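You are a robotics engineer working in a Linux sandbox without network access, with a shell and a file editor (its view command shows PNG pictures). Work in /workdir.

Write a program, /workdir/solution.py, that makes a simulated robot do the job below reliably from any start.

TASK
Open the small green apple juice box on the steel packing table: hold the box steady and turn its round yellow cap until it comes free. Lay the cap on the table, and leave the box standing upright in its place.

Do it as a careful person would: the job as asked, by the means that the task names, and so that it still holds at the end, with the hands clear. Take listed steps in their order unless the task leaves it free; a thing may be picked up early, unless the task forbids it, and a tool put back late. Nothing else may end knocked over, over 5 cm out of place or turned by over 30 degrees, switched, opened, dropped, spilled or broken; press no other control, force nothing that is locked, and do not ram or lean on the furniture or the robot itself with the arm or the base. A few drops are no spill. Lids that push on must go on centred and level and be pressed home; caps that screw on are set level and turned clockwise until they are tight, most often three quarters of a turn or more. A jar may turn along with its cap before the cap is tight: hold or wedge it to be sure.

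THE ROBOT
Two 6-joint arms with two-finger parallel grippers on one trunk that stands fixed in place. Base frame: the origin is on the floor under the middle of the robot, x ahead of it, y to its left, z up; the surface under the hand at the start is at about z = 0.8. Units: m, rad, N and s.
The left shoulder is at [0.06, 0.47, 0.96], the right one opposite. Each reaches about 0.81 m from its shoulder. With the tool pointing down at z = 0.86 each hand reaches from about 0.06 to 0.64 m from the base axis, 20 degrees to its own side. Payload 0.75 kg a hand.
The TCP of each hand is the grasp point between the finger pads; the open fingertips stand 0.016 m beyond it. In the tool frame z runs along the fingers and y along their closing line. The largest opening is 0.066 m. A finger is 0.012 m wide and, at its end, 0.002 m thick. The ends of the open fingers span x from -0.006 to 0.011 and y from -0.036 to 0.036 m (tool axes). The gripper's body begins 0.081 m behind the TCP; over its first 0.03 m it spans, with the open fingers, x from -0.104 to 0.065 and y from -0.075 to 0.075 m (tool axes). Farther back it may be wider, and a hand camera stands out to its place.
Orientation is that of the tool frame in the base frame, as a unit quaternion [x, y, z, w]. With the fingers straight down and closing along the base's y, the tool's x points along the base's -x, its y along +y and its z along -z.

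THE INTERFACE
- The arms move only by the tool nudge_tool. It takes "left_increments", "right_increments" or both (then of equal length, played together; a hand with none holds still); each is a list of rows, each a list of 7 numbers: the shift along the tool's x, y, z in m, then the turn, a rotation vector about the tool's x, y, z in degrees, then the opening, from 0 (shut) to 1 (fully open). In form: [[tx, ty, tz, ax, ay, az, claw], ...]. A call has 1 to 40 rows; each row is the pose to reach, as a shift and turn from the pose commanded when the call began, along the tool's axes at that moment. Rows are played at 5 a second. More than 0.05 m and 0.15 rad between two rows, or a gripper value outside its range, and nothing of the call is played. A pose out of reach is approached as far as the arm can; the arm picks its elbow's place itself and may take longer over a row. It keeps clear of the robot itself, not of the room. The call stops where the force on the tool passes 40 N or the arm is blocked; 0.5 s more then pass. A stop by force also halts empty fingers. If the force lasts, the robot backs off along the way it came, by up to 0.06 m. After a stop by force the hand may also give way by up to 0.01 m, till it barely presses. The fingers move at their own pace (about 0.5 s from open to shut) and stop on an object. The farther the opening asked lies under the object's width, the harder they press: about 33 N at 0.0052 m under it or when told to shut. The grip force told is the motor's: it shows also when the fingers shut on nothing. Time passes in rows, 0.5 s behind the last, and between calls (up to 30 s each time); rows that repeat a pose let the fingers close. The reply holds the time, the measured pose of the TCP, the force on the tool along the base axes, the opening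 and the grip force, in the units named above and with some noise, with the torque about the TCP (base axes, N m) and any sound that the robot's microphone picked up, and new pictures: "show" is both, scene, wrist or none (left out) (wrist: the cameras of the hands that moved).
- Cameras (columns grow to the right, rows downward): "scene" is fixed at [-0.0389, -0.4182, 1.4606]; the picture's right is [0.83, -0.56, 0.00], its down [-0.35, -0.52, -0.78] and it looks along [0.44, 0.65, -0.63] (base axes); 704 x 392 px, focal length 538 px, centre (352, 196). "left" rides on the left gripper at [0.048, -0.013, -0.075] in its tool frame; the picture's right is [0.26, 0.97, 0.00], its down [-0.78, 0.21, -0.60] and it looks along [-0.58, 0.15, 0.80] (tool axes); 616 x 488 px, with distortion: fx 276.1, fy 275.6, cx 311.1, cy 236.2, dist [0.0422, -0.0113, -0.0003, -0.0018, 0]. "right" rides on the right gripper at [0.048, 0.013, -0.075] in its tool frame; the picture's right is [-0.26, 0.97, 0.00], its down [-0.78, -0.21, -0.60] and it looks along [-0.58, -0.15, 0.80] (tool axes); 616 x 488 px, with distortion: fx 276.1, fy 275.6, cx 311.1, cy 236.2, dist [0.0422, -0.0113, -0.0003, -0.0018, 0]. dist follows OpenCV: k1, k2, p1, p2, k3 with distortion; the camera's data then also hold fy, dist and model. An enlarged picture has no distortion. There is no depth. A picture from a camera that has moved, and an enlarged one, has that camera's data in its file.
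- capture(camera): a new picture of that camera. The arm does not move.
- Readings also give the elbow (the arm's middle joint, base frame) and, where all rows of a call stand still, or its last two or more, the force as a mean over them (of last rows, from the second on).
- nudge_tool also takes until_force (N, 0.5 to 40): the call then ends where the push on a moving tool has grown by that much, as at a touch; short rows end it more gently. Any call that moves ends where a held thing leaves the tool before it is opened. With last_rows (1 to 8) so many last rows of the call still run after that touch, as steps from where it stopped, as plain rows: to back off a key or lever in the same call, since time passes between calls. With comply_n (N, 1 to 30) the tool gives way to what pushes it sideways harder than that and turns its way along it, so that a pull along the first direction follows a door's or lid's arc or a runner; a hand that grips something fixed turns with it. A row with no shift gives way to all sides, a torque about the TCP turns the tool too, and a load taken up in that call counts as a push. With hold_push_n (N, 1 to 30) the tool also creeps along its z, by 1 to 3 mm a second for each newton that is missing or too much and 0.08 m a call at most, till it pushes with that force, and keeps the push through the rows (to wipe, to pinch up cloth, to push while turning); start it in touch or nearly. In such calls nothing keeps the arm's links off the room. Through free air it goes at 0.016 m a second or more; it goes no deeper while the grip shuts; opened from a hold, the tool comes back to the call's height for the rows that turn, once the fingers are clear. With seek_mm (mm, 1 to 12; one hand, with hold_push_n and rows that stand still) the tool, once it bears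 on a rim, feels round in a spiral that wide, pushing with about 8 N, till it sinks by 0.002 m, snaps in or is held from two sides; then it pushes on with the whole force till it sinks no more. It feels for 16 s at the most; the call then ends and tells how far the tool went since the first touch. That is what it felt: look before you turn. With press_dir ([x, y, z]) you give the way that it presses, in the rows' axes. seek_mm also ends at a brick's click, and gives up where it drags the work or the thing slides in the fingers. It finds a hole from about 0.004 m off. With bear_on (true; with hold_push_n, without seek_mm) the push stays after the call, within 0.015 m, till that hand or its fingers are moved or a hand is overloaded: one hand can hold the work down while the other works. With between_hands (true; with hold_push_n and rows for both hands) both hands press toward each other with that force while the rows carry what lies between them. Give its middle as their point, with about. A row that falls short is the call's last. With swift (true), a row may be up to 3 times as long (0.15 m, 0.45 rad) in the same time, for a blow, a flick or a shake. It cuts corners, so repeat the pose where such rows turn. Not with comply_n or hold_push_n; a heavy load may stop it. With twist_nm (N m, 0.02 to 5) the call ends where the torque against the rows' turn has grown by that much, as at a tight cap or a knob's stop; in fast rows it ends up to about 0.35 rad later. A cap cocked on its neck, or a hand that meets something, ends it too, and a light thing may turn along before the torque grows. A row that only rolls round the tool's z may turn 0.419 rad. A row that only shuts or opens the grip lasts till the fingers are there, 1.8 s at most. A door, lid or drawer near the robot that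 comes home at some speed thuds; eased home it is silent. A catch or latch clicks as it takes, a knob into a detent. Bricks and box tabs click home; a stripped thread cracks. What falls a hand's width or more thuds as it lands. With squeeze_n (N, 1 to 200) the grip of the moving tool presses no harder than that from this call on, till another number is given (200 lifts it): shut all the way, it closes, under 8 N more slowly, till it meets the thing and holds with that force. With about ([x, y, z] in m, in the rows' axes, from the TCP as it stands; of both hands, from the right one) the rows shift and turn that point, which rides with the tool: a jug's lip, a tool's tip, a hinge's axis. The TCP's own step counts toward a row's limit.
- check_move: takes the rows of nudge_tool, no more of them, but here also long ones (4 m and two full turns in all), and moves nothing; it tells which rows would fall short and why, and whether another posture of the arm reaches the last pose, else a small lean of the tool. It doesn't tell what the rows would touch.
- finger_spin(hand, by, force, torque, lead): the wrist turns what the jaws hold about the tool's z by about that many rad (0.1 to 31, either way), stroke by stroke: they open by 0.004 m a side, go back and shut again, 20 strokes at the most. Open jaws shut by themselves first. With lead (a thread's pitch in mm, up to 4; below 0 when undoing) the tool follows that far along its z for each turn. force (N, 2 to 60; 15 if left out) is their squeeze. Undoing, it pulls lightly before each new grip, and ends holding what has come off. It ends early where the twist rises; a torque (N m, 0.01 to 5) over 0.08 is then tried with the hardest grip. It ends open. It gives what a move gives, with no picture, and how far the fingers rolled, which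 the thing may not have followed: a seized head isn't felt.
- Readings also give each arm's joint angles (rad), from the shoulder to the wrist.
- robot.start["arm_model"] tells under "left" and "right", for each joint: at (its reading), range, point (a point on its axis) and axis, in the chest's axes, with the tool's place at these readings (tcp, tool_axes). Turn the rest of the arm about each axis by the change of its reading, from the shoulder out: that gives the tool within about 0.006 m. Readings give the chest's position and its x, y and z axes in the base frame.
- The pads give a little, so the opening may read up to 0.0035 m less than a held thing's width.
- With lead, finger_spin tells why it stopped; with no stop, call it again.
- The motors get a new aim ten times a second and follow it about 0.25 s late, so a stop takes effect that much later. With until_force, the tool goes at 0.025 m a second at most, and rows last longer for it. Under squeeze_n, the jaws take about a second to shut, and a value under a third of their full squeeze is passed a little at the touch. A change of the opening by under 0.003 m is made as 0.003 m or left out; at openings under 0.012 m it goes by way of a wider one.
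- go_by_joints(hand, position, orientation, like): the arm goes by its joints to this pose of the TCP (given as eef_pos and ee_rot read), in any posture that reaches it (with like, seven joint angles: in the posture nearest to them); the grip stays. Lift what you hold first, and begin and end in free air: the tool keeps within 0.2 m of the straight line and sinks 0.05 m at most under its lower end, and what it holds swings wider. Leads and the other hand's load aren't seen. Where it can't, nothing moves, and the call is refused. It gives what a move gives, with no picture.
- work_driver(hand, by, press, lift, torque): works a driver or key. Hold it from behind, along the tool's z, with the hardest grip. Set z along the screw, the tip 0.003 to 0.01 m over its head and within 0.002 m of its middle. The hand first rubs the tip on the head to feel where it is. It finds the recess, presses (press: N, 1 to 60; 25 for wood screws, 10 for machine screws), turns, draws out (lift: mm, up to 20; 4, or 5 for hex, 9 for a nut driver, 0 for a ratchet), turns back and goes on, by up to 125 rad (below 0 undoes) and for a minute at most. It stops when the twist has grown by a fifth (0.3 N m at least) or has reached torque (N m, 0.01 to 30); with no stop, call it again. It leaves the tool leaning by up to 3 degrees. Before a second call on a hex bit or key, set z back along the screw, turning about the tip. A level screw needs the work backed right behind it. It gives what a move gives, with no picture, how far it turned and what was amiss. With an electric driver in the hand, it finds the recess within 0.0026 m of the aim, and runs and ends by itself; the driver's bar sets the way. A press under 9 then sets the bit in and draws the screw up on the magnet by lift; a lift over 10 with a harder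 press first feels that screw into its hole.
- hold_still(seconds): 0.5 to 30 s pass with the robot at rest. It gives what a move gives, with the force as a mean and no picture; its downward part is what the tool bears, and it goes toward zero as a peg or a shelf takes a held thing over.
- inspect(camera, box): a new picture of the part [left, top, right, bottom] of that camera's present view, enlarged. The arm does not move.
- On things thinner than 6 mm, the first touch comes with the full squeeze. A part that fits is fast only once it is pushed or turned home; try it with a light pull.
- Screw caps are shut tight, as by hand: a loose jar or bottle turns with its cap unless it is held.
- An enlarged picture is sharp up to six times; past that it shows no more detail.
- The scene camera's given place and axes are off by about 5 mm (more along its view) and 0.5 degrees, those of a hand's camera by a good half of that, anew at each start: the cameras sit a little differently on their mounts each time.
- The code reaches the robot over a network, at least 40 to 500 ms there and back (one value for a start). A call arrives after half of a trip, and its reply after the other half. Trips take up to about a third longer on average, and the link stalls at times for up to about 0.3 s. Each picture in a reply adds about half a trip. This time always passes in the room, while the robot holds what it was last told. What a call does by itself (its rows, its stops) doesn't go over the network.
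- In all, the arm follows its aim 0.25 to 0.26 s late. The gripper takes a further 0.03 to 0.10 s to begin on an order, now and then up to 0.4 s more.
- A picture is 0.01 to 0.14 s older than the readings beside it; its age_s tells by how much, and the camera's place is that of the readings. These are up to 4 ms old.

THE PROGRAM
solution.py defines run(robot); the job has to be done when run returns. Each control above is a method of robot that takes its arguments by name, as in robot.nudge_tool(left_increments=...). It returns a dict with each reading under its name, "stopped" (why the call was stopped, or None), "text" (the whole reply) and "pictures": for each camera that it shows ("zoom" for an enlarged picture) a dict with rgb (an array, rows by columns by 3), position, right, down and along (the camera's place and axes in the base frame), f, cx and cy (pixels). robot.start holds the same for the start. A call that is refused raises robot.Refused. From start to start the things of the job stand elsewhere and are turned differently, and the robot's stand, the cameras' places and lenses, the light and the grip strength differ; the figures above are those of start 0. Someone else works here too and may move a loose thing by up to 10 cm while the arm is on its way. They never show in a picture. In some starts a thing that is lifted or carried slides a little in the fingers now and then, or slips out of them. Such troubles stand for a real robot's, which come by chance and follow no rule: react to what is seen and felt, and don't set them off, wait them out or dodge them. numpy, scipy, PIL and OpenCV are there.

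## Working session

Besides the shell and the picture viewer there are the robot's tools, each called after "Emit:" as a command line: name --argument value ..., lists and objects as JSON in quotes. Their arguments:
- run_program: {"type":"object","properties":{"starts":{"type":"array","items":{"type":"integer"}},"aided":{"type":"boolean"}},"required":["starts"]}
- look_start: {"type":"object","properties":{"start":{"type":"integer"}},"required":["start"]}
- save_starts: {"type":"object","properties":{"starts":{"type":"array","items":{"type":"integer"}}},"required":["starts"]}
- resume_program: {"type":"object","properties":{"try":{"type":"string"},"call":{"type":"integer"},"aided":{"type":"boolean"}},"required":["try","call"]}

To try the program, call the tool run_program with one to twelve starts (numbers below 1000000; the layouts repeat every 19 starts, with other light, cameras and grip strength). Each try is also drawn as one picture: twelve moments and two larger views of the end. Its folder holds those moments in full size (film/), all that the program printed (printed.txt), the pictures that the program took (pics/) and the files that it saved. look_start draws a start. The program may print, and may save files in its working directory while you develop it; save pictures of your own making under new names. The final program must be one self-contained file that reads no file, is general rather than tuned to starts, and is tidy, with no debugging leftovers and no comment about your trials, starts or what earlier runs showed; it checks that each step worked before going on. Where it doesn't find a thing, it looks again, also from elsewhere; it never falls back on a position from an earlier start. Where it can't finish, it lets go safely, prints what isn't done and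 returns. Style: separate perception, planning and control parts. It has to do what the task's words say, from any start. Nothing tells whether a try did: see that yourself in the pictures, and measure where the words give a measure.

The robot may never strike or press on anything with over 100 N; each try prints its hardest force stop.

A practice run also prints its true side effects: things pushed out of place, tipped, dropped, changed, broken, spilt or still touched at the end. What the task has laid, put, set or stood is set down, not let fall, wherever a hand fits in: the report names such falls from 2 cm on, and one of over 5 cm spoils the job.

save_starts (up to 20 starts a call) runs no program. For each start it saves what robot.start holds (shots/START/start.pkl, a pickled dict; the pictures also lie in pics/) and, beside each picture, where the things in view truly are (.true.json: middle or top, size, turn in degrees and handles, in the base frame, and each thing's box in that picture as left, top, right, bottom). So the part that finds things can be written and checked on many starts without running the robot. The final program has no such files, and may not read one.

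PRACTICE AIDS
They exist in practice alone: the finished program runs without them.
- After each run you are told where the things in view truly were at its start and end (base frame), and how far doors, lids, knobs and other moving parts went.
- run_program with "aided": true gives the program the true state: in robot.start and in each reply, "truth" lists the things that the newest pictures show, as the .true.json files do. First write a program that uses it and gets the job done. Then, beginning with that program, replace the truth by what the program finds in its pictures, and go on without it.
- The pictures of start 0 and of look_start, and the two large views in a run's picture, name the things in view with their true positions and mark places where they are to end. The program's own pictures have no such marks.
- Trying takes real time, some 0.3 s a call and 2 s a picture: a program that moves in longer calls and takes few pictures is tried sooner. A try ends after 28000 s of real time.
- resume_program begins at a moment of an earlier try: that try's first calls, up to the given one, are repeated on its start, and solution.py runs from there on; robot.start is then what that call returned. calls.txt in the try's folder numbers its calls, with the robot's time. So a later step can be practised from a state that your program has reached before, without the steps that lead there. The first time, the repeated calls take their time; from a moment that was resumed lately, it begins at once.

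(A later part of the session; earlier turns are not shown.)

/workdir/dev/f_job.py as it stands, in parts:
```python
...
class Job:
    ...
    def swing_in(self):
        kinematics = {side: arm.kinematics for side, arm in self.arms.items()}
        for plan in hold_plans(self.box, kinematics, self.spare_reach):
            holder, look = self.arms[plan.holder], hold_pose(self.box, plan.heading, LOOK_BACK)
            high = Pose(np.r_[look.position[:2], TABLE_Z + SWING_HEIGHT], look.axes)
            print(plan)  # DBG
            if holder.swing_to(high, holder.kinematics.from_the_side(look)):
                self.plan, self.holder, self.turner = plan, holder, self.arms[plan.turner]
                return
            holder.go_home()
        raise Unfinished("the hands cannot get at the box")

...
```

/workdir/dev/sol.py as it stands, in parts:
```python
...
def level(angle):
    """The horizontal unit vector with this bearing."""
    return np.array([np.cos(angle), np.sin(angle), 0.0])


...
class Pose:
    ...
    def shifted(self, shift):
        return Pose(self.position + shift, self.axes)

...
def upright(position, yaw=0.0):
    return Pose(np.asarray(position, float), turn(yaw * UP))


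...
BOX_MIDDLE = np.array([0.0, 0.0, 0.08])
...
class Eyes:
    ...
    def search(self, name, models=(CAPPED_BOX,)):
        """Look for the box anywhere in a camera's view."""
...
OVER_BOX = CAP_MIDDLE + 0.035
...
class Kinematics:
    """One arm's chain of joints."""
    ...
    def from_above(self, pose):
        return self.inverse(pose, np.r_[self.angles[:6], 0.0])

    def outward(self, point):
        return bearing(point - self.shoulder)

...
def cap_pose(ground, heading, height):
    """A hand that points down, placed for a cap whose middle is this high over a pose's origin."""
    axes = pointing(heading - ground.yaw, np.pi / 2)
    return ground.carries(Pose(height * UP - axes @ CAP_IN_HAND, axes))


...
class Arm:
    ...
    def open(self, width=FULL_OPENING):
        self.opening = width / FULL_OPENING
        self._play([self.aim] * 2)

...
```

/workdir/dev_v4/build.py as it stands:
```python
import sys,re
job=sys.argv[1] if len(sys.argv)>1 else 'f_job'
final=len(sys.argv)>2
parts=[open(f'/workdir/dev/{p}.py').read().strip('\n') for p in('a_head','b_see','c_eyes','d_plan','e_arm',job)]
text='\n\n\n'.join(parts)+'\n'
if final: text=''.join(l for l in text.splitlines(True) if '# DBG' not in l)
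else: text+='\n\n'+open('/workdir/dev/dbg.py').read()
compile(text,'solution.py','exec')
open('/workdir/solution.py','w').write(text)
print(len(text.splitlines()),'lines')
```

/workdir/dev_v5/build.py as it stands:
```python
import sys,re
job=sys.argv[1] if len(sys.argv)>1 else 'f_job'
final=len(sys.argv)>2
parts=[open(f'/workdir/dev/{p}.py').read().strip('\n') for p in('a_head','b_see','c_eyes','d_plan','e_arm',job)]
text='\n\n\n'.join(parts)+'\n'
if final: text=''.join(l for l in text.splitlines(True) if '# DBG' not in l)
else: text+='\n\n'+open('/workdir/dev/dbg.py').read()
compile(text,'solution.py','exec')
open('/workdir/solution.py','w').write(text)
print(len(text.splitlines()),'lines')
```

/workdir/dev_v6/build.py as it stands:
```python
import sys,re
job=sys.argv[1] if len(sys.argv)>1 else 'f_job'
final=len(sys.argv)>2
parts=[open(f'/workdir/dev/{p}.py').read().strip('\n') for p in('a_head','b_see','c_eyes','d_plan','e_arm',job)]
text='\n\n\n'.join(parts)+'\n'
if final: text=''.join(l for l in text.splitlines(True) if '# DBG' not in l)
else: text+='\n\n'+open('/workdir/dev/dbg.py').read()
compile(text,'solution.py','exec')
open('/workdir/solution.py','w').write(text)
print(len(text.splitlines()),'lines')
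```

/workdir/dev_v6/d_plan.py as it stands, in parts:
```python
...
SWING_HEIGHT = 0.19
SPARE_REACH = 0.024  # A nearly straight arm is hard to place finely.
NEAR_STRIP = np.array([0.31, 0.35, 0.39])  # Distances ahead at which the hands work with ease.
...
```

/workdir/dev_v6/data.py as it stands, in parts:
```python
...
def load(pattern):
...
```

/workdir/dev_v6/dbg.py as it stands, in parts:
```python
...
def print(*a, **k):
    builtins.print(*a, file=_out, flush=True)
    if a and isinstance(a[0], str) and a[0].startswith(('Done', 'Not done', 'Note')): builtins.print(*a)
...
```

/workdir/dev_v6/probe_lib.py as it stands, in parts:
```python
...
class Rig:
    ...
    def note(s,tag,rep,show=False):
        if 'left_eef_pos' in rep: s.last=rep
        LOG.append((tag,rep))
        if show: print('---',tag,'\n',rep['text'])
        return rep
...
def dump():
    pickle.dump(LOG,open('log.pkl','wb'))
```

View /workdir/runs/055_start710013/film.png

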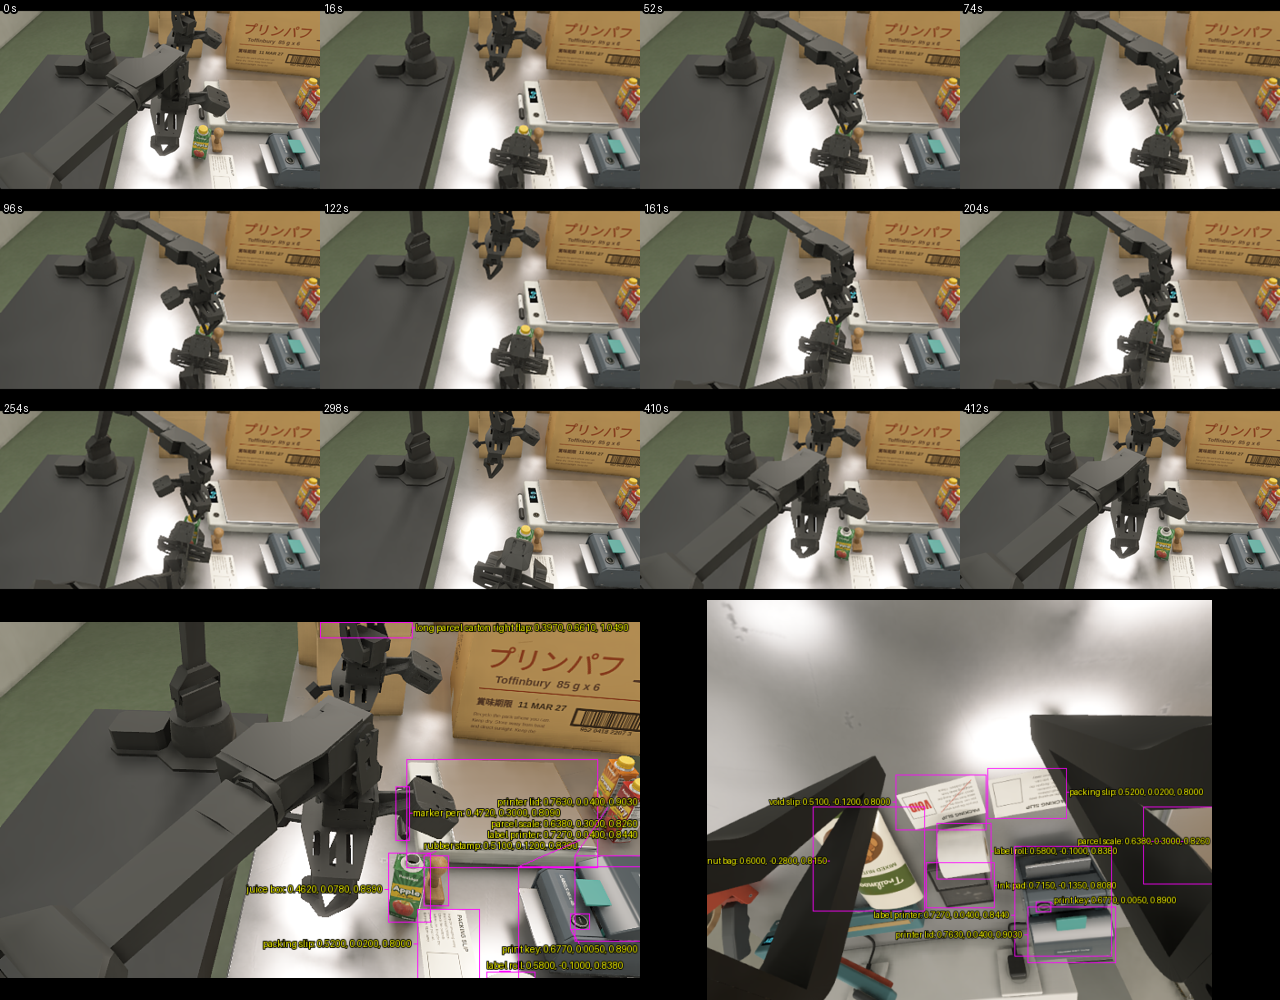

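```bash
cd /workdir; cp solution.py /workdir/dev/final_v2.py; python3 dev/build.py; cat dev/t_servo.py
```

```text
1407 lines
import sys,pickle
exec(open('dev/a_head.py').read()+open('dev/b_see.py').read()+open('dev/d_plan.py').read())
np.set_printoptions(precision=0,suppress=True,linewidth=200,formatter={'float':lambda x:'%5.0f'%x})
def series(run):
    L=pickle.load(open(f'runs/{run}/log.pkl','rb')); st=L[0][2]
    K={h:Kinematics(st,h) for h in SIDES}
    P=lambda rep,h:Pose(np.array(rep[h+'_eef_pos']),Rotation.from_quat(rep[h+'_ee_rot']).as_matrix())
    aim={h:P(st,h) for h in SIDES}; out={h:[] for h in SIDES}
    for k,(name,kw,rep) in enumerate(L):
        if name=='go_by_joints': h=kw['hand']; aim[h]=Pose(np.array(kw['position']),Rotation.from_quat(kw['orientation']).as_matrix())
        elif name=='nudge_tool':
            h='left' if 'left_increments' in kw else 'right'; r=np.array(kw[h+'_increments'][-1])
            aim[h]=aim[h].carries(Pose(r[:3],turn(np.radians(r[3:6]))))
            if rep['stopped'] or 'out of reach' in rep['text']: aim[h]=P(rep,h)
        else: continue
        q=np.array(rep[h+'_joint angles']); m=P(rep,h)
        def ik(p):
            x=q.copy()
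            for _ in range(5):
                t,J=K[h].forward(x); x=x+np.linalg.pinv(J,rcond=1e-3)@t.twist_to(p)
            return x[[0,1,3,4,5,6]]
        out[h].append((k,ik(aim[h]),ik(m),rep))
    return out
if __name__=='__main__':
    S=series(sys.argv[1])[sys.argv[2]]
    for (k0,a0,m0,_),(k,a,m,rep) in zip(S,S[1:]):
        if int(sys.argv[3])<=k<=int(sys.argv[4]): print('%3d'%k,'dA',(a-a0)[:5]*1e3,'dM',(m-m0)[:5]*1e3,'lag',(a-m)[:5]*1e3,'z %.1f'%(rep[sys.argv[2]+'_eef_pos'][2]*1e3),'F',np.array(rep[sys.argv[2]+'_wrist_force']))
```

Emit:
run_program --starts '[710013]' --aided true

```text
start 710013: the program ran to its end; ended at 132 s after 108 calls; force stops 3, the hardest at 40 N; side effects: none; picture: runs/056_start710013/film.png
truly, at the start (base frame, m): juice box middle [0.453, 0.08, 0.859], turned -12.0 degrees; lid middle [0.453, 0.08, 0.916], turned -12.0 degrees; tare key middle [0.517, 0.22, 0.841], slid to -0.0 (shut 0.0, open 0.002); marker pen middle [0.472, 0.3, 0.809], turned -90.0 degrees; rubber stamp middle [0.51, 0.12, 0.839], turned -90.0 degrees; void slip middle [0.51, -0.12, 0.8], its own corners [[0.468, -0.06, 0.8], [0.477, -0.185, 0.8], [0.552, -0.18, 0.8], [0.543, -0.055, 0.8]], 100% lying open; packing slip middle [0.52, 0.02, 0.8], turned -90.0 degrees; label roll middle [0.58, -0.1, 0.838], turned -90.0 degrees; parcel scale middle [0.638, 0.3, 0.826], turned -90.0 degrees; print key middle [0.677, 0.005, 0.89], slid to -0.0 (shut 0.0, open 0.002); nut bag middle [0.6, -0.28, 0.815]; label printer middle [0.727, 0.04, 0.844], turned -90.0 degrees; ink pad middle [0.715, -0.135, 0.808], turned -90.0 degrees; printer lid middle [0.763, 0.04, 0.903], turned to -0.0 degrees (shut 0.0, open 100.0); long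 parcel carton right flap middle [0.397, 0.661, 1.049], turned to 0.0 degrees (shut 90.0, open -10.0)
truly, at the end (base frame, m): juice box middle [0.456, 0.083, 0.859], turned -13.0 degrees; lid middle [0.354, 0.242, 0.805], turned -12.0 degrees; tare key middle [0.517, 0.22, 0.841], slid to -0.0 (shut 0.0, open 0.002); marker pen middle [0.472, 0.3, 0.809], turned -90.0 degrees; rubber stamp middle [0.51, 0.12, 0.839], turned -90.0 degrees; void slip middle [0.51, -0.12, 0.8], its own corners [[0.468, -0.06, 0.8], [0.477, -0.185, 0.8], [0.552, -0.18, 0.8], [0.543, -0.055, 0.8]], 100% lying open; packing slip middle [0.52, 0.02, 0.8], turned -90.0 degrees; label roll middle [0.58, -0.1, 0.838], turned -90.0 degrees; parcel scale middle [0.638, 0.3, 0.826], turned -90.0 degrees; print key middle [0.677, 0.005, 0.89], slid to -0.0 (shut 0.0, open 0.002); nut bag middle [0.6, -0.28, 0.815]; ink pad middle [0.715, -0.135, 0.808], turned -90.0 degrees; label printer middle [0.727, 0.04, 0.844], turned -90.0 degrees; printer lid middle [0.763, 0.04, 0.903], turned to -0.0 degrees (shut 0.0, open 100.0); long parcel carton right flap middle [0.397, 0.661, 1.049], turned to 0.0 degrees (shut 90.0, open -10.0)
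truly, parts that move: tare key slides from 0 (shut) to 2 (open) mm: -0 at the start, -0 to -0 on the way, -0 at the end; print key slides from 0 (shut) to 2 (open) mm: -0 at the start, -0 to -0 on the way, -0 at the end; printer lid turns from 0 (shut) to 100 (open) degrees: -0 at the start, -0 to -0 on the way, -0 at the end; long parcel carton right flap turns from 90 (shut) to -10 (open) degrees: 0 at the start, 0 to 0 on the way, 0 at the end
Done: the box stands open in its place and its cap lies on the table.
```

```bash
cd /workdir; cut -c1-250 runs/056_start710013/debug.txt | sed -n 1,110p
```

```text
      TRUTH juice box [0.453, 0.08, 0.859] yaw -12.0 tilt 0 lid [0.453, 0.08, 0.916] yaw -12.0 tilt 0
mount left [-1.9  3.2  2.5]
mount right [-6.1  1.8  1.6]
search scene capped True #2: mid [452.9  92.4 880. ] yaw 169.6 lean [ 0. -0.] match 0.94 
Plan(holder='right', turner='left', heading=np.float64(1.3891103749422165), shift=array([-0.,  0., -0.]))
   #3 t4.6 go_by r n0  p[426.2 -59.1 975. ] F[ 8.2  7.7 -1.5] M[-0.17, -0.02, -0.38] w65.9 g0 q6 1.03 
search scene capped True #5: mid [453.5  92.7 880. ] yaw 49.4 lean [-0. -0.] match 0.90 
   #6 t6.8 nudge r n3  p[424.8 -60.2 930.1] F[2.9 3.1 4.9] M[-0.35, -0.09, -0.19] w65.9 g0 q6 0.81 
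track right #7: mid [442.2  91.2 868.4] yaw 171.7 lean [-0.7 -0.2] match 0.90 moved [-10.7  -1.2 -11.6] deg [ 0.2 -0.7  2.2]
   #8 t8.8 nudge r n4  p[425.2  -2.4 881.3] F[-9.6 -8.6  6.8] M[-0.42, -0.06, -0.15] w65.9 g0 q6 0.63 
track right #9: mid [442.4  90.  872.5] yaw 169.4 lean [1.  3.3] match 0.91 moved [ 0.2 -1.2  4.2] deg [-3.5  1.7 -2.4]
   #10 t10.3 nudge r n2  p[432.4  34.7 870.6] F[-11.6 -11.8   5.6] M[0.22, -0.09, 0.29] w65.9 g0 q6 0.65 
track right #11: mid [444.3  90.  874.5] yaw 167.6 lean [1.  3.4] match 0.90 moved [ 1.9 -0.   2. ] deg [-0.  -0.1 -1.8]
   #12 t12.2 nudge r n4  p[445.6  84.9 862.9] F[-12.2 -14.4   6.1] M[0.23, -0.08, 0.29] w65.9 g0 q6 0.62 
   #13 t13.0 nudge r n1  p[443.9  86.8 866.9] F[3.4 3.5 3.2] M[-0.32, 0.11, -0.31] w65.9 g0 q6 0.61 
   #14 t14.1 nudge r n2  p[442.5  84.5 858.1] F[ 11.3  11.7 -11.9] M[0.19, -0.01, 0.17] w65.9 g0 q6 0.61 
   #15 t15.0 nudge r n1  p[442.   85.2 860.8] F[ 8.5  9.7 -9.3] M[-0.31, 0.06, -0.33] w65.9 g0 q6 0.62 
   #16 t15.8 nudge r n1  p[443.4  86.4 868.3] F[-3.6 -2.1 -5.7] M[-0.26, 0.07, -0.29] w65.9 g0 q6 0.61 
box in hand [ 3.3 -0.1  3.6]
   #17 t16.6 nudge r n1  p[443.1  87.5 869.4] F[ -9.5 -11.7   2.8] M[0.31, -0.07, 0.24] w65.9 g0 q6 0.61 
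   #18 t18.9 nudge r n3 {'squeeze_n': 20} p[443.5  87.7 870. ] F[-6.4 -8.5  1.2] M[0.33, -0.05, 0.21] w46.1 g20 q6 0.61 
   #19 t19.7 nudge r n1  p[445.   89.4 869.5] F[-11.3 -13.3  10.5] M[-0.43, 0.12, -0.06] w46.1 g20 q6 0.60 
      TRUTH juice box [0.454, 0.082, 0.859] yaw -12.0 tilt 0 lid [0.454, 0.082, 0.916] yaw -12.0 tilt 0
   #21 t21.2 nudge l n2  p[ 363.3  207.1 1023.5] F[-1.7  0.6 -0.6] M[0.17, 0.18, 0.01] w46.1 g0 q6 0.71 
   #22 t23.0 nudge l n6  p[ 392.2  145.9 1026.8] F[-14.6  15.7  -8.1] M[-0.25, -0.33, 0.05] w46.1 g0 q6 0.01 
      TRUTH juice box [0.455, 0.082, 0.859] yaw -12.0 tilt 0 lid [0.455, 0.082, 0.916] yaw -12.0 tilt 0
spot left #23: mid [464.2  64.8 880.1] yaw 170.2 lean [-0.  0.] match 0.96 moved [ 11.3 -27.6   0.1] deg [-0.  -0.   0.6]
   #24 t25.8 nudge l n8  p[431.3 106.4 999.6] F[-19.1  19.8  -9.4] M[-0.3, -0.28, 0.02] w46.1 g0 q6 -0.99 
      TRUTH juice box [0.455, 0.082, 0.859] yaw -12.0 tilt 0 lid [0.455, 0.083, 0.916] yaw -12.0 tilt 0
   #25 t28.2 nudge l n8  p[462.2  69.  975.9] F[-13.7  13.2  -3. ] M[-0.22, -0.34, 0.08] w46.1 g0 q6 -1.95 left hand out of reach, approached as far as the arm can: row 8 (row 8: the arm is stretched; short by 0.005 m and 0.07 rad)
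      TRUTH juice box [0.455, 0.083, 0.859] yaw -12.0 tilt 0 lid [0.455, 0.083, 0.916] yaw -12.0 tilt 0
   #26 t29.9 go_by l n0  p[454.4  76.  944.3] F[-2.   1.9 -1.5] M[0.34, 0.22, -0.02] w45.8 g0 q6 -1.95 stopped (left hand): the force on the tool passed its limit at 40 N (the readings are from after the stop); the commanded pose is now the measured 
      TRUTH juice box [0.454, 0.083, 0.859] yaw -12.0 tilt 1 lid [0.454, 0.083, 0.916] yaw -12.0 tilt 0
   #27 t30.9 nudge l n2  p[453.   77.4 940.1] F[-8.9  8.3 -3.1] M[0.25, 0.33, -0.09] w45.8 g0 q6 -1.96 stopped in row 2 (left hand): the force on the tool passed its limit at 40 N (the readings are from after the stop); the commanded pose is now the 
      TRUTH juice box [0.456, 0.082, 0.859] yaw -13.0 tilt 0 lid [0.456, 0.082, 0.916] yaw -13.0 tilt 0
   #28 t32.6 nudge l n2  p[451.5  78.4 939.9] F[ 7.7 -6.2  3.2] M[0.19, 0.33, 0.01] w45.8 g0 q6 -1.97 stopped in row 2 (left hand): the force on the tool passed its limit at 40 N (the readings are from after the stop); the commanded pose is now the m
   #29 t35.2 nudge l n10  p[414.4  92.3 976.7] F[ 23.  -24.1   6.6] M[0.25, 0.33, -0.03] w46.1 g0 q6 -0.65 
      TRUTH juice box [0.456, 0.081, 0.859] yaw -13.0 tilt 0 lid [0.456, 0.081, 0.916] yaw -13.0 tilt 0
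   #30 t37.8 nudge l n10  p[ 377.   106.  1030.1] F[ 17.9 -19.    8. ] M[0.26, 0.36, -0.01] w46.1 g0 q6 0.68 
spot left #31: mid [464.1  66.1 880.1] yaw 169.0 lean [-0.  0.] match 0.96 moved [ 11.1 -26.3   0.1] deg [-0.  -0.  -0.5]
   #32 t41.0 nudge l n11  p[ 415.2   86.1 1013.6] F[-5.6  5.1  0.3] M[0.23, 0.35, 0.02] w46.1 g0 q6 -0.66 
   #33 t43.9 nudge l n11  p[459.1  66.4 972.9] F[-7.1  6.1 -0.2] M[-0.04, 0.09, -0.02] w46.1 g0 q6 -2.00 
top left #35: mid [463.1  57.2 885.5] yaw 168.6 lean [-1.1  4. ] match 1.00 moved [-1.  -8.9  5.4] deg [-4.  -1.1 -0.5]
   #36 t45.6 nudge l n2  p[460.3  60.3 926.6] F[ 24.5 -26.1   3.5] M[0.23, 0.1, 0.06] w46.1 g0 q6 -2.02 
   #37 t46.5 nudge l n1  p[461.6  59.6 955.8] F[-7.9  7.1 -5.6] M[-0.21, -0.34, 0.09] w46.1 g0 q6 -2.02 
   #38 t47.3 nudge l n1  p[461.   60.3 939.9] F[ 22.1 -22.1  12.3] M[0.58, 0.33, -0.07] w46.1 g0 q6 -2.02 
top left #40: mid [454.7  64.8 881.7] yaw 169.3 lean [-2.4  3.8] match 1.00 moved [-8.3  7.7 -3.8] deg [ 0.1 -1.3  0.7]
   #41 t48.8 nudge l n1  p[454.   67.1 937. ] F[ 20.3 -18.8   3.5] M[0.21, 0.27, 0.0] w46.1 g0 q6 -2.02 
      TRUTH juice box [0.455, 0.082, 0.859] yaw -13.0 tilt 1 lid [0.454, 0.083, 0.916] yaw -13.0 tilt 1
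   #42 t49.7 nudge l n1  p[451.2  68.8 927.9] F[ 20.7 -20.2   3.8] M[0.23, 0.41, 0.03] w46.1 g0 q6 -2.02 
      TRUTH juice box [0.455, 0.082, 0.859] yaw -13.0 tilt 1 lid [0.455, 0.083, 0.916] yaw -13.0 tilt 1
   #43 t50.5 nudge l n1  p[450.   69.  927.4] F[-0.7  1.9 -8.7] M[-0.28, -0.41, 0.03] w46.1 g0 q6 -2.02 
   #44 t51.4 nudge l n1  p[450.6  68.9 929.5] F[ 13.9 -15.8   0.7] M[0.26, 0.23, -0.05] w46.1 g0 q6 -2.01 
   #45 t52.3 nudge l n1  p[454.1  68.2 929.4] F[ 19.1 -19.7   2. ] M[0.21, 0.34, 0.04] w46.1 g0 q6 -2.02 
   #46 t53.7 nudge l n3 {'squeeze_n': 35} p[455.7  69.4 930.2] F[ 17.7 -16.7   1.4] M[0.4, 0.27, -0.01] w26.2 g33 q6 -2.02 
      TRUTH juice box [0.458, 0.081, 0.859] yaw -13.0 tilt 1 lid [0.458, 0.08, 0.916] yaw -13.0 tilt 1
cap in hand [-3.2  0.2 13.2]
   #47 t54.5 nudge l n1  p[454.6  70.2 929.8] F[-1.6  1.5 -0.7] M[-0.46, -0.44, 0.06] w26.2 g33 q6 -2.02 
      TRUTH juice box [0.457, 0.081, 0.859] yaw -13.0 tilt 1 lid [0.457, 0.08, 0.916] yaw -13.0 tilt 1
   #48 t58.7 nudge l n17  p[455.   71.4 931.3] F[ 9.  -8.5  4.1] M[0.32, -0.17, -0.05] w25.9 g33 q6 0.07 
      TRUTH juice box [0.456, 0.081, 0.86] yaw -13.0 tilt 2 lid [0.459, 0.081, 0.918] yaw 107.0 tilt 3
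   #49 t59.5 nudge l n1  p[453.6  73.  931.8] F[-23.2  23.6 -11.6] M[-0.5, -0.55, -0.03] w25.9 g33 q6 0.07 
      TRUTH juice box [0.456, 0.082, 0.86] yaw -13.0 tilt 2 lid [0.457, 0.082, 0.919] yaw 107.0 tilt 2
   #50 t60.8 nudge l n2  p[453.8  72.7 932.7] F[-10.6  11.4  -5.7] M[-0.27, -0.15, -0.03] w46.1 g0 q6 0.07 
      TRUTH juice box [0.455, 0.082, 0.86] yaw -13.0 tilt 1 lid [0.456, 0.083, 0.918] yaw 107.0 tilt 1
   #51 t64.8 nudge l n17  p[452.7  65.7 939.5] F[-12.8  14.3  -7.1] M[-0.24, -0.36, 0.05] w46.1 g0 q6 -2.02 
      TRUTH juice box [0.455, 0.082, 0.859] yaw -13.0 tilt 1 lid [0.456, 0.083, 0.918] yaw 107.0 tilt 1
top left #53: mid [453.7  66.  882.6] yaw 168.8 lean [-1.1  5. ] match 1.00 moved [-0.2  1.3  1. ] deg [-1.   0.1  0.1]
   #54 t66.2 nudge l n1  p[451.4  70.8 929.9] F[ 14.7 -15.8   4.7] M[0.27, 0.4, 0.04] w46.1 g0 q6 -2.03 
   #55 t67.1 nudge l n1  p[450.6  70.6 929.8] F[ 0.5 -2.9 -4.4] M[-0.21, -0.37, -0.03] w46.1 g0 q6 -2.02 
   #56 t68.0 nudge l n1  p[449.9  70.9 931.2] F[-10.7  10.5  -8.9] M[-0.26, -0.39, 0.07] w46.1 g0 q6 -2.03 
   #57 t68.9 nudge l n1  p[453.   70.6 931.7] F[ 5.  -6.5 -0.2] M[0.17, 0.32, -0.06] w46.1 g0 q6 -2.01 
   #58 t69.7 nudge l n1  p[450.3  70.7 935. ] F[-13.6  14.5  -8. ] M[-0.27, -0.35, 0.04] w46.1 g0 q6 -2.02 
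   #59 t71.2 nudge l n3 {'squeeze_n': 35} p[450.1  70.5 935.7] F[ 1.8 -2.2  0.2] M[0.07, 0.19, 0.01] w26.2 g33 q6 -2.03 
      TRUTH juice box [0.456, 0.082, 0.859] yaw -13.0 tilt 1 lid [0.457, 0.082, 0.918] yaw 107.0 tilt 1
cap in hand [ 2.5  0.8 16.5]
   #60 t72.0 nudge l n1  p[450.2  70.4 935.6] F[ 20.5 -20.2   8.8] M[0.63, 0.35, -0.02] w26.2 g34 q6 -2.03 
      TRUTH juice box [0.456, 0.081, 0.859] yaw -13.0 tilt 1 lid [0.457, 0.081, 0.917] yaw 107.0 tilt 1
   #61 t76.1 nudge l n17  p[453.8  72.  937. ] F[ 1.  -0.2 -0.5] M[-0.07, -0.77, -0.03] w26.2 g33 q6 0.05 
      TRUTH juice box [0.453, 0.084, 0.859] yaw -13.0 tilt 1 lid [0.454, 0.085, 0.919] yaw -134.0 tilt 2
   #62 t76.9 nudge l n1  p[453.8  72.3 937.1] F[ 0.9 -2.4 -0.5] M[0.0, -0.12, 0.02] w26.2 g32 q6 0.06 
      TRUTH juice box [0.453, 0.084, 0.859] yaw -13.0 tilt 2 lid [0.454, 0.085, 0.919] yaw -134.0 tilt 2
   #63 t78.1 nudge l n2  p[454.   71.7 935.6] F[ 14.3 -13.8   3.2] M[0.33, 0.21, -0.02] w46.1 g0 q6 0.05 
      TRUTH juice box [0.454, 0.083, 0.859] yaw -13.0 tilt 2 lid [0.455, 0.084, 0.919] yaw -134.0 tilt 2
   #64 t82.2 nudge l n17  p[452.2  71.  940.1] F[-1.1  3.5 -4.3] M[-0.07, 0.0, 0.02] w46.1 g0 q6 -2.02 
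top left #66: mid [452.6  67.4 882.9] yaw 169.0 lean [-1.3  5. ] match 1.00 moved [-1.2  0.7  0.4] deg [-1.  -0.2  0.4]
   #67 t83.7 nudge l n1  p[450.8  70.  934.5] F[ 16.4 -16.4   4.8] M[0.38, 0.23, -0.05] w46.1 g0 q6 -2.02 
   #68 t85.1 nudge l n3 {'squeeze_n': 35} p[449.9  70.  933.6] F[-2.6  3.9 -0.3] M[-0.32, -0.5, -0.01] w26.2 g33 q6 -2.02 
      TRUTH juice box [0.455, 0.082, 0.859] yaw -13.0 tilt 1 lid [0.456, 0.081, 0.919] yaw -135.0 tilt 1
cap in hand [ 1.9 -1.1 12.6]
   #69 t86.0 nudge l n1  p[450.   69.9 933.6] F[ 8.3 -8.4  2. ] M[0.25, 0.37, -0.02] w26.2 g33 q6 -2.02 
      TRUTH juice box [0.456, 0.082, 0.859] yaw -13.0 tilt 1 lid [0.456, 0.081, 0.919] yaw -135.0 tilt 1
   #70 t90.0 nudge l n17  p[452.1  71.6 934.5] F[ 6.9 -5.2  1. ] M[-0.04, 0.1, -0.03] w25.9 g34 q6 0.07 
      TRUTH juice box [0.453, 0.084, 0.859] yaw -12.0 tilt 0 lid [0.453, 0.084, 0.92] yaw -15.0 tilt 5
   #71 t90.8 nudge l n1  p[452.   71.8 934.5] F[-10.4  10.7  -0.8] M[-0.28, -0.44, 0.05] w25.9 g33 q6 0.07 
   #72 t92.0 nudge l n2  p[452.4  71.7 934.7] F[ 15.  -13.4   4.9] M[0.28, 0.39, -0.06] w31.0 g0 q6 0.07 
      TRUTH juice box [0.454, 0.083, 0.859] yaw -12.0 tilt 0 lid [0.454, 0.083, 0.919] yaw -14.0 tilt 0
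   #73 t92.9 nudge l n1  p[452.6  71.4 928.8] F[ 14.8 -12.6   5.8] M[0.26, 0.33, -0.02] w31.0 g0 q6 0.07 
   #74 t94.9 nudge l n3 {'squeeze_n': 12} p[452.3  71.3 928.7] F[ 3.9 -4.1  1.1] M[0.16, -0.04, -0.01] w26.2 g10 q6 0.07 
      TRUTH juice box [0.454, 0.083, 0.859] yaw -12.0 tilt 0 lid [0.454, 0.083, 0.919] yaw -14.0 tilt 1
   #75 t96.1 nudge l n3  p[450.6  72.8 935.8] F[-8.6  9.3 -7.5] M[-0.36, -0.25, 0.02] w26.2 g9 q6 0.07 
      TRUTH juice box [0.454, 0.083, 0.859] yaw -12.0 tilt 0 lid [0.452, 0.084, 0.926] yaw -14.0 tilt 1
pull 7.099999999999995 0.0
   #76 t97.4 nudge l n3  p[452.4  71.4 952.7] F[-15.2  14.9  -7.8] M[-0.37, -0.27, -0.05] w26.2 g10 q6 0.07 
      TRUTH juice box [0.454, 0.083, 0.859] yaw -13.0 tilt 0 lid [0.454, 0.083, 0.943] yaw -14.0 tilt 1
pull 24.00000000000002 0.0
   #77 t98.4 nudge l n2  p[451.9  71.8 963. ] F[-14.8  15.5  -8.6] M[-0.34, -0.25, -0.06] w26.2 g10 q6 0.07 
      TRUTH juice box [0.454, 0.083, 0.859] yaw -13.0 tilt 0 lid [0.454, 0.083, 0.953] yaw -14.0 tilt 1
pull 34.3 0.0
      TRUTH juice box [0.454, 0.083, 0.859] yaw -13.0 tilt 0 lid [0.454, 0.083, 0.954] yaw -14.0 tilt 1
```

```bash
cd /workdir; cat > dev/t_margin.py <<'E'
import sys,re,glob,pickle; sys.path.insert(0,'/workdir/dev')
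from sol import *
from multiprocessing import Pool
def margin(box,K):
    o=K.outward(box.position); lo,hi=-0.1,0.3
    for _ in range(9):
        m=(lo+hi)/2
        if K.from_above(cap_pose(box.shifted(m*level(o)),o,OVER_BOX)) is not None: lo=m
        else: hi=m
    return lo
def one(f):
    T=open(f).read()
    try:
        L=pickle.load(open(f.replace('debug.txt','log.pkl'),'rb'))
        s=re.search(r'search \w+ capped \w+ #\d+: mid \[(.*?)\]',T); p=re.search(r"turner='(\w+)'.*shift=array\(\[(.*?)\]",T)
        side=p[1]; shift=np.array([float(x) for x in p[2].split(',')])
        tops=re.findall(r'top %s #(\d+): mid \[(.*?)\]'%side,T)
        K=Kinematics(L[0][2],side)
        sc=np.array(s[1].split(),float)/1e3-BOX_MIDDLE
        t0,t1=[np.array(t[1].split(),float)/1e3-BOX_MIDDLE for t in tops[:2]]
        k0=int(tops[0][0]); k1=int(tops[min(4,len(tops)-1)][0])
        F=[np.linalg.norm(r[side+'_wrist_force']) for n,k,r in L[k0-4:k1] if 'left_eef_pos' in r]
        st=int(f.split('start')[1].split('/')[0])
        return (f.split('/')[1],st%19,margin(upright(sc),K),np.linalg.norm(shift),margin(upright(t0),K),margin(upright(t1),K),max(F),k1-k0,T.count('passed its limit'),T.count('out of reach'))
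    except Exception as e: return None
if __name__=='__main__':
    with Pool(2) as p: R=[r for r in p.map(one,sorted(glob.glob('runs/0[3-5]*/debug.txt'))) if r]
    pickle.dump(R,open('/tmp/margin.pkl','wb'))
    for r in sorted(R,key=lambda r:r[4]):
        if r[4]<0.06: print('%-18s L%2d scene %4.0f shift %3.0f own %4.0f %4.0f  F %2.0f calls %3d stops %d oor %d'%(r[0],r[1],*[1e3*x for x in r[2:6]],*r[6:]))
    d=np.array([r[2]+r[3]-r[4] for r in R])*1e3; print(len(R),np.percentile(d,[0,3,10,50,90,97,100]))
    for l in range(19): print(l,np.round(np.percentile([r[2]*1e3 for r in R if r[1]==l] or [0],[0,50,100])),end='; ')
E
OMP_NUM_THREADS=1 timeout 500 python3 dev/t_margin.py
```

```text
050_start600041    L 2 scene   17 shift   0 own  -38    1  F 37 calls  38 stops 0 oor 1
032_start2         L 2 scene   20 shift   0 own  -25   23  F 36 calls  39 stops 0 oor 0
056_start710013    L 2 scene   24 shift   0 own   -9    3  F 36 calls  44 stops 3 oor 1
038_start600003    L 2 scene   11 shift   0 own   -9    4  F 35 calls  40 stops 0 oor 0
051_start600041    L 2 scene   18 shift   0 own   -3   13  F 35 calls  43 stops 2 oor 1
052_start600098    L 2 scene   34 shift   0 own   -2   18  F 34 calls  39 stops 0 oor 0
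048_start600022    L 2 scene   16 shift   0 own   -1    5  F 34 calls  35 stops 0 oor 0
052_start600063    L 5 scene  -76 shift 141 own   14   15  F 36 calls  50 stops 0 oor 1
050_start600037    L17 scene   26 shift   0 own   16   16  F 35 calls  38 stops 0 oor 0
048_start600018    L17 scene   10 shift   0 own   17   17  F 37 calls  43 stops 0 oor 0
052_start600060    L 2 scene   19 shift   0 own   22   26  F 33 calls  40 stops 0 oor 0
048_start600019    L18 scene    8 shift   0 own   23   23  F 33 calls  49 stops 0 oor 0
050_start600038    L18 scene   17 shift   0 own   23   23  F 32 calls  42 stops 0 oor 0
053_start600057    L18 scene   30 shift   0 own   24   25  F 31 calls  43 stops 0 oor 0
052_start600057    L18 scene   30 shift   0 own   25   25  F 34 calls  41 stops 0 oor 0
052_start600041    L 2 scene   17 shift   0 own   27   29  F 31 calls  39 stops 0 oor 0
052_start600079    L 2 scene   17 shift   0 own   27   30  F 31 calls  35 stops 0 oor 0
052_start600061    L 3 scene  -88 shift 141 own   37   38  F 31 calls  44 stops 0 oor 0
052_start600075    L17 scene   13 shift   0 own   38   38  F 31 calls  40 stops 0 oor 0
052_start600049    L10 scene -100 shift 141 own   41   41  F 29 calls  43 stops 0 oor 0
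052_start600056    L17 scene   12 shift   0 own   41   41  F 27 calls  39 stops 0 oor 0
038_start600004    L 3 scene   34 shift   0 own   42   41  F 29 calls  44 stops 0 oor 0
048_start600016    L15 scene   33 shift   0 own   42   43  F 33 calls  46 stops 0 oor 0
048_start600023    L 3 scene   38 shift   0 own   42   41  F 29 calls  37 stops 0 oor 0
052_start600076    L18 scene   12 shift   0 own   42   45  F 33 calls  40 stops 0 oor 0
048_start600001    L 0 scene   61 shift   0 own   43   44  F 28 calls  35 stops 0 oor 0
050_start600035    L15 scene   32 shift   0 own   44   44  F 31 calls  38 stops 0 oor 0
053_start600076    L18 scene   12 shift   0 own   44   44  F 33 calls  40 stops 0 oor 0
053_start600092    L15 scene   47 shift   0 own   45   45  F 30 calls  40 stops 0 oor 0
038_start600001    L 0 scene   61 shift   0 own   45   45  F 28 calls  46 stops 0 oor 0
050_start600039    L 0 scene   48 shift   0 own   46   46  F 29 calls  40 stops 0 oor 0
038_start600010    L 9 scene   55 shift   0 own   50   50  F 29 calls  45 stops 0 oor 0
038_start600011    L10 scene   52 shift   0 own   51   49  F 24 calls  39 stops 0 oor 0
038_start600067    L 9 scene   58 shift   0 own   52   52  F 27 calls  35 stops 0 oor 0
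049_start600029    L 9 scene   64 shift   0 own   52   53  F 27 calls  41 stops 0 oor 0
049_start600030    L10 scene   52 shift   0 own   54   52  F 26 calls  42 stops 0 oor 0
048_start600021    L 1 scene   54 shift   0 own   55   55  F 27 calls  34 stops 0 oor 0
038_start600002    L 1 scene   44 shift   0 own   56   55  F 27 calls  44 stops 0 oor 0
032_start1         L 1 scene   53 shift   0 own   57   56  F 27 calls  38 stops 0 oor 0
050_start600040    L 1 scene   44 shift   0 own   57   56  F 28 calls  40 stops 0 oor 0
73 [-214.84375  -43.0625   -20.78125    0.78125   18.59375   43.6875
   54.6875 ]
0 [48. 61. 61.]; 1 [44. 48. 54.]; 2 [11. 18. 34.]; 3 [-88.  34.  38.]; 4 [108. 113. 116.]; 5 [-76.  37.  75.]; 6 [173. 186. 191.]; 7 [134. 139. 144.]; 8 [-100.    8.  116.]; 9 [55. 58. 64.]; 10 [-100.   52.   52.]; 11 [70. 74. 78.]; 12 [84. 86. 87.]; 13 [112. 114. 117.]; 14 [51. 57. 63.]; 15 [32. 33. 47.]; 16 [134. 139. 151.]; 17 [-8. 12. 26.]; 18 [ 8. 15. 30.]; 
```

```bash
cd /workdir; sed -i 's/^SPARE_REACH = 0.024/SPARE_REACH = 0.036/' dev/d_plan.py; sed -i 's/print(plan)  # DBG/print(plan, "shift mm", np.linalg.norm(plan.shift) * 1e3)  # DBG/' dev/f_job.py; python3 dev/build.py; python3 -c "
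for l in (2,17,18,3,15): print(l,[s for s in range(720000,720100) if s%19==l])"
```

```text
1407 lines
2 [720007, 720026, 720045, 720064, 720083]
17 [720003, 720022, 720041, 720060, 720079, 720098]
18 [720004, 720023, 720042, 720061, 720080, 720099]
3 [720008, 720027, 720046, 720065, 720084]
15 [720001, 720020, 720039, 720058, 720077, 720096]
```

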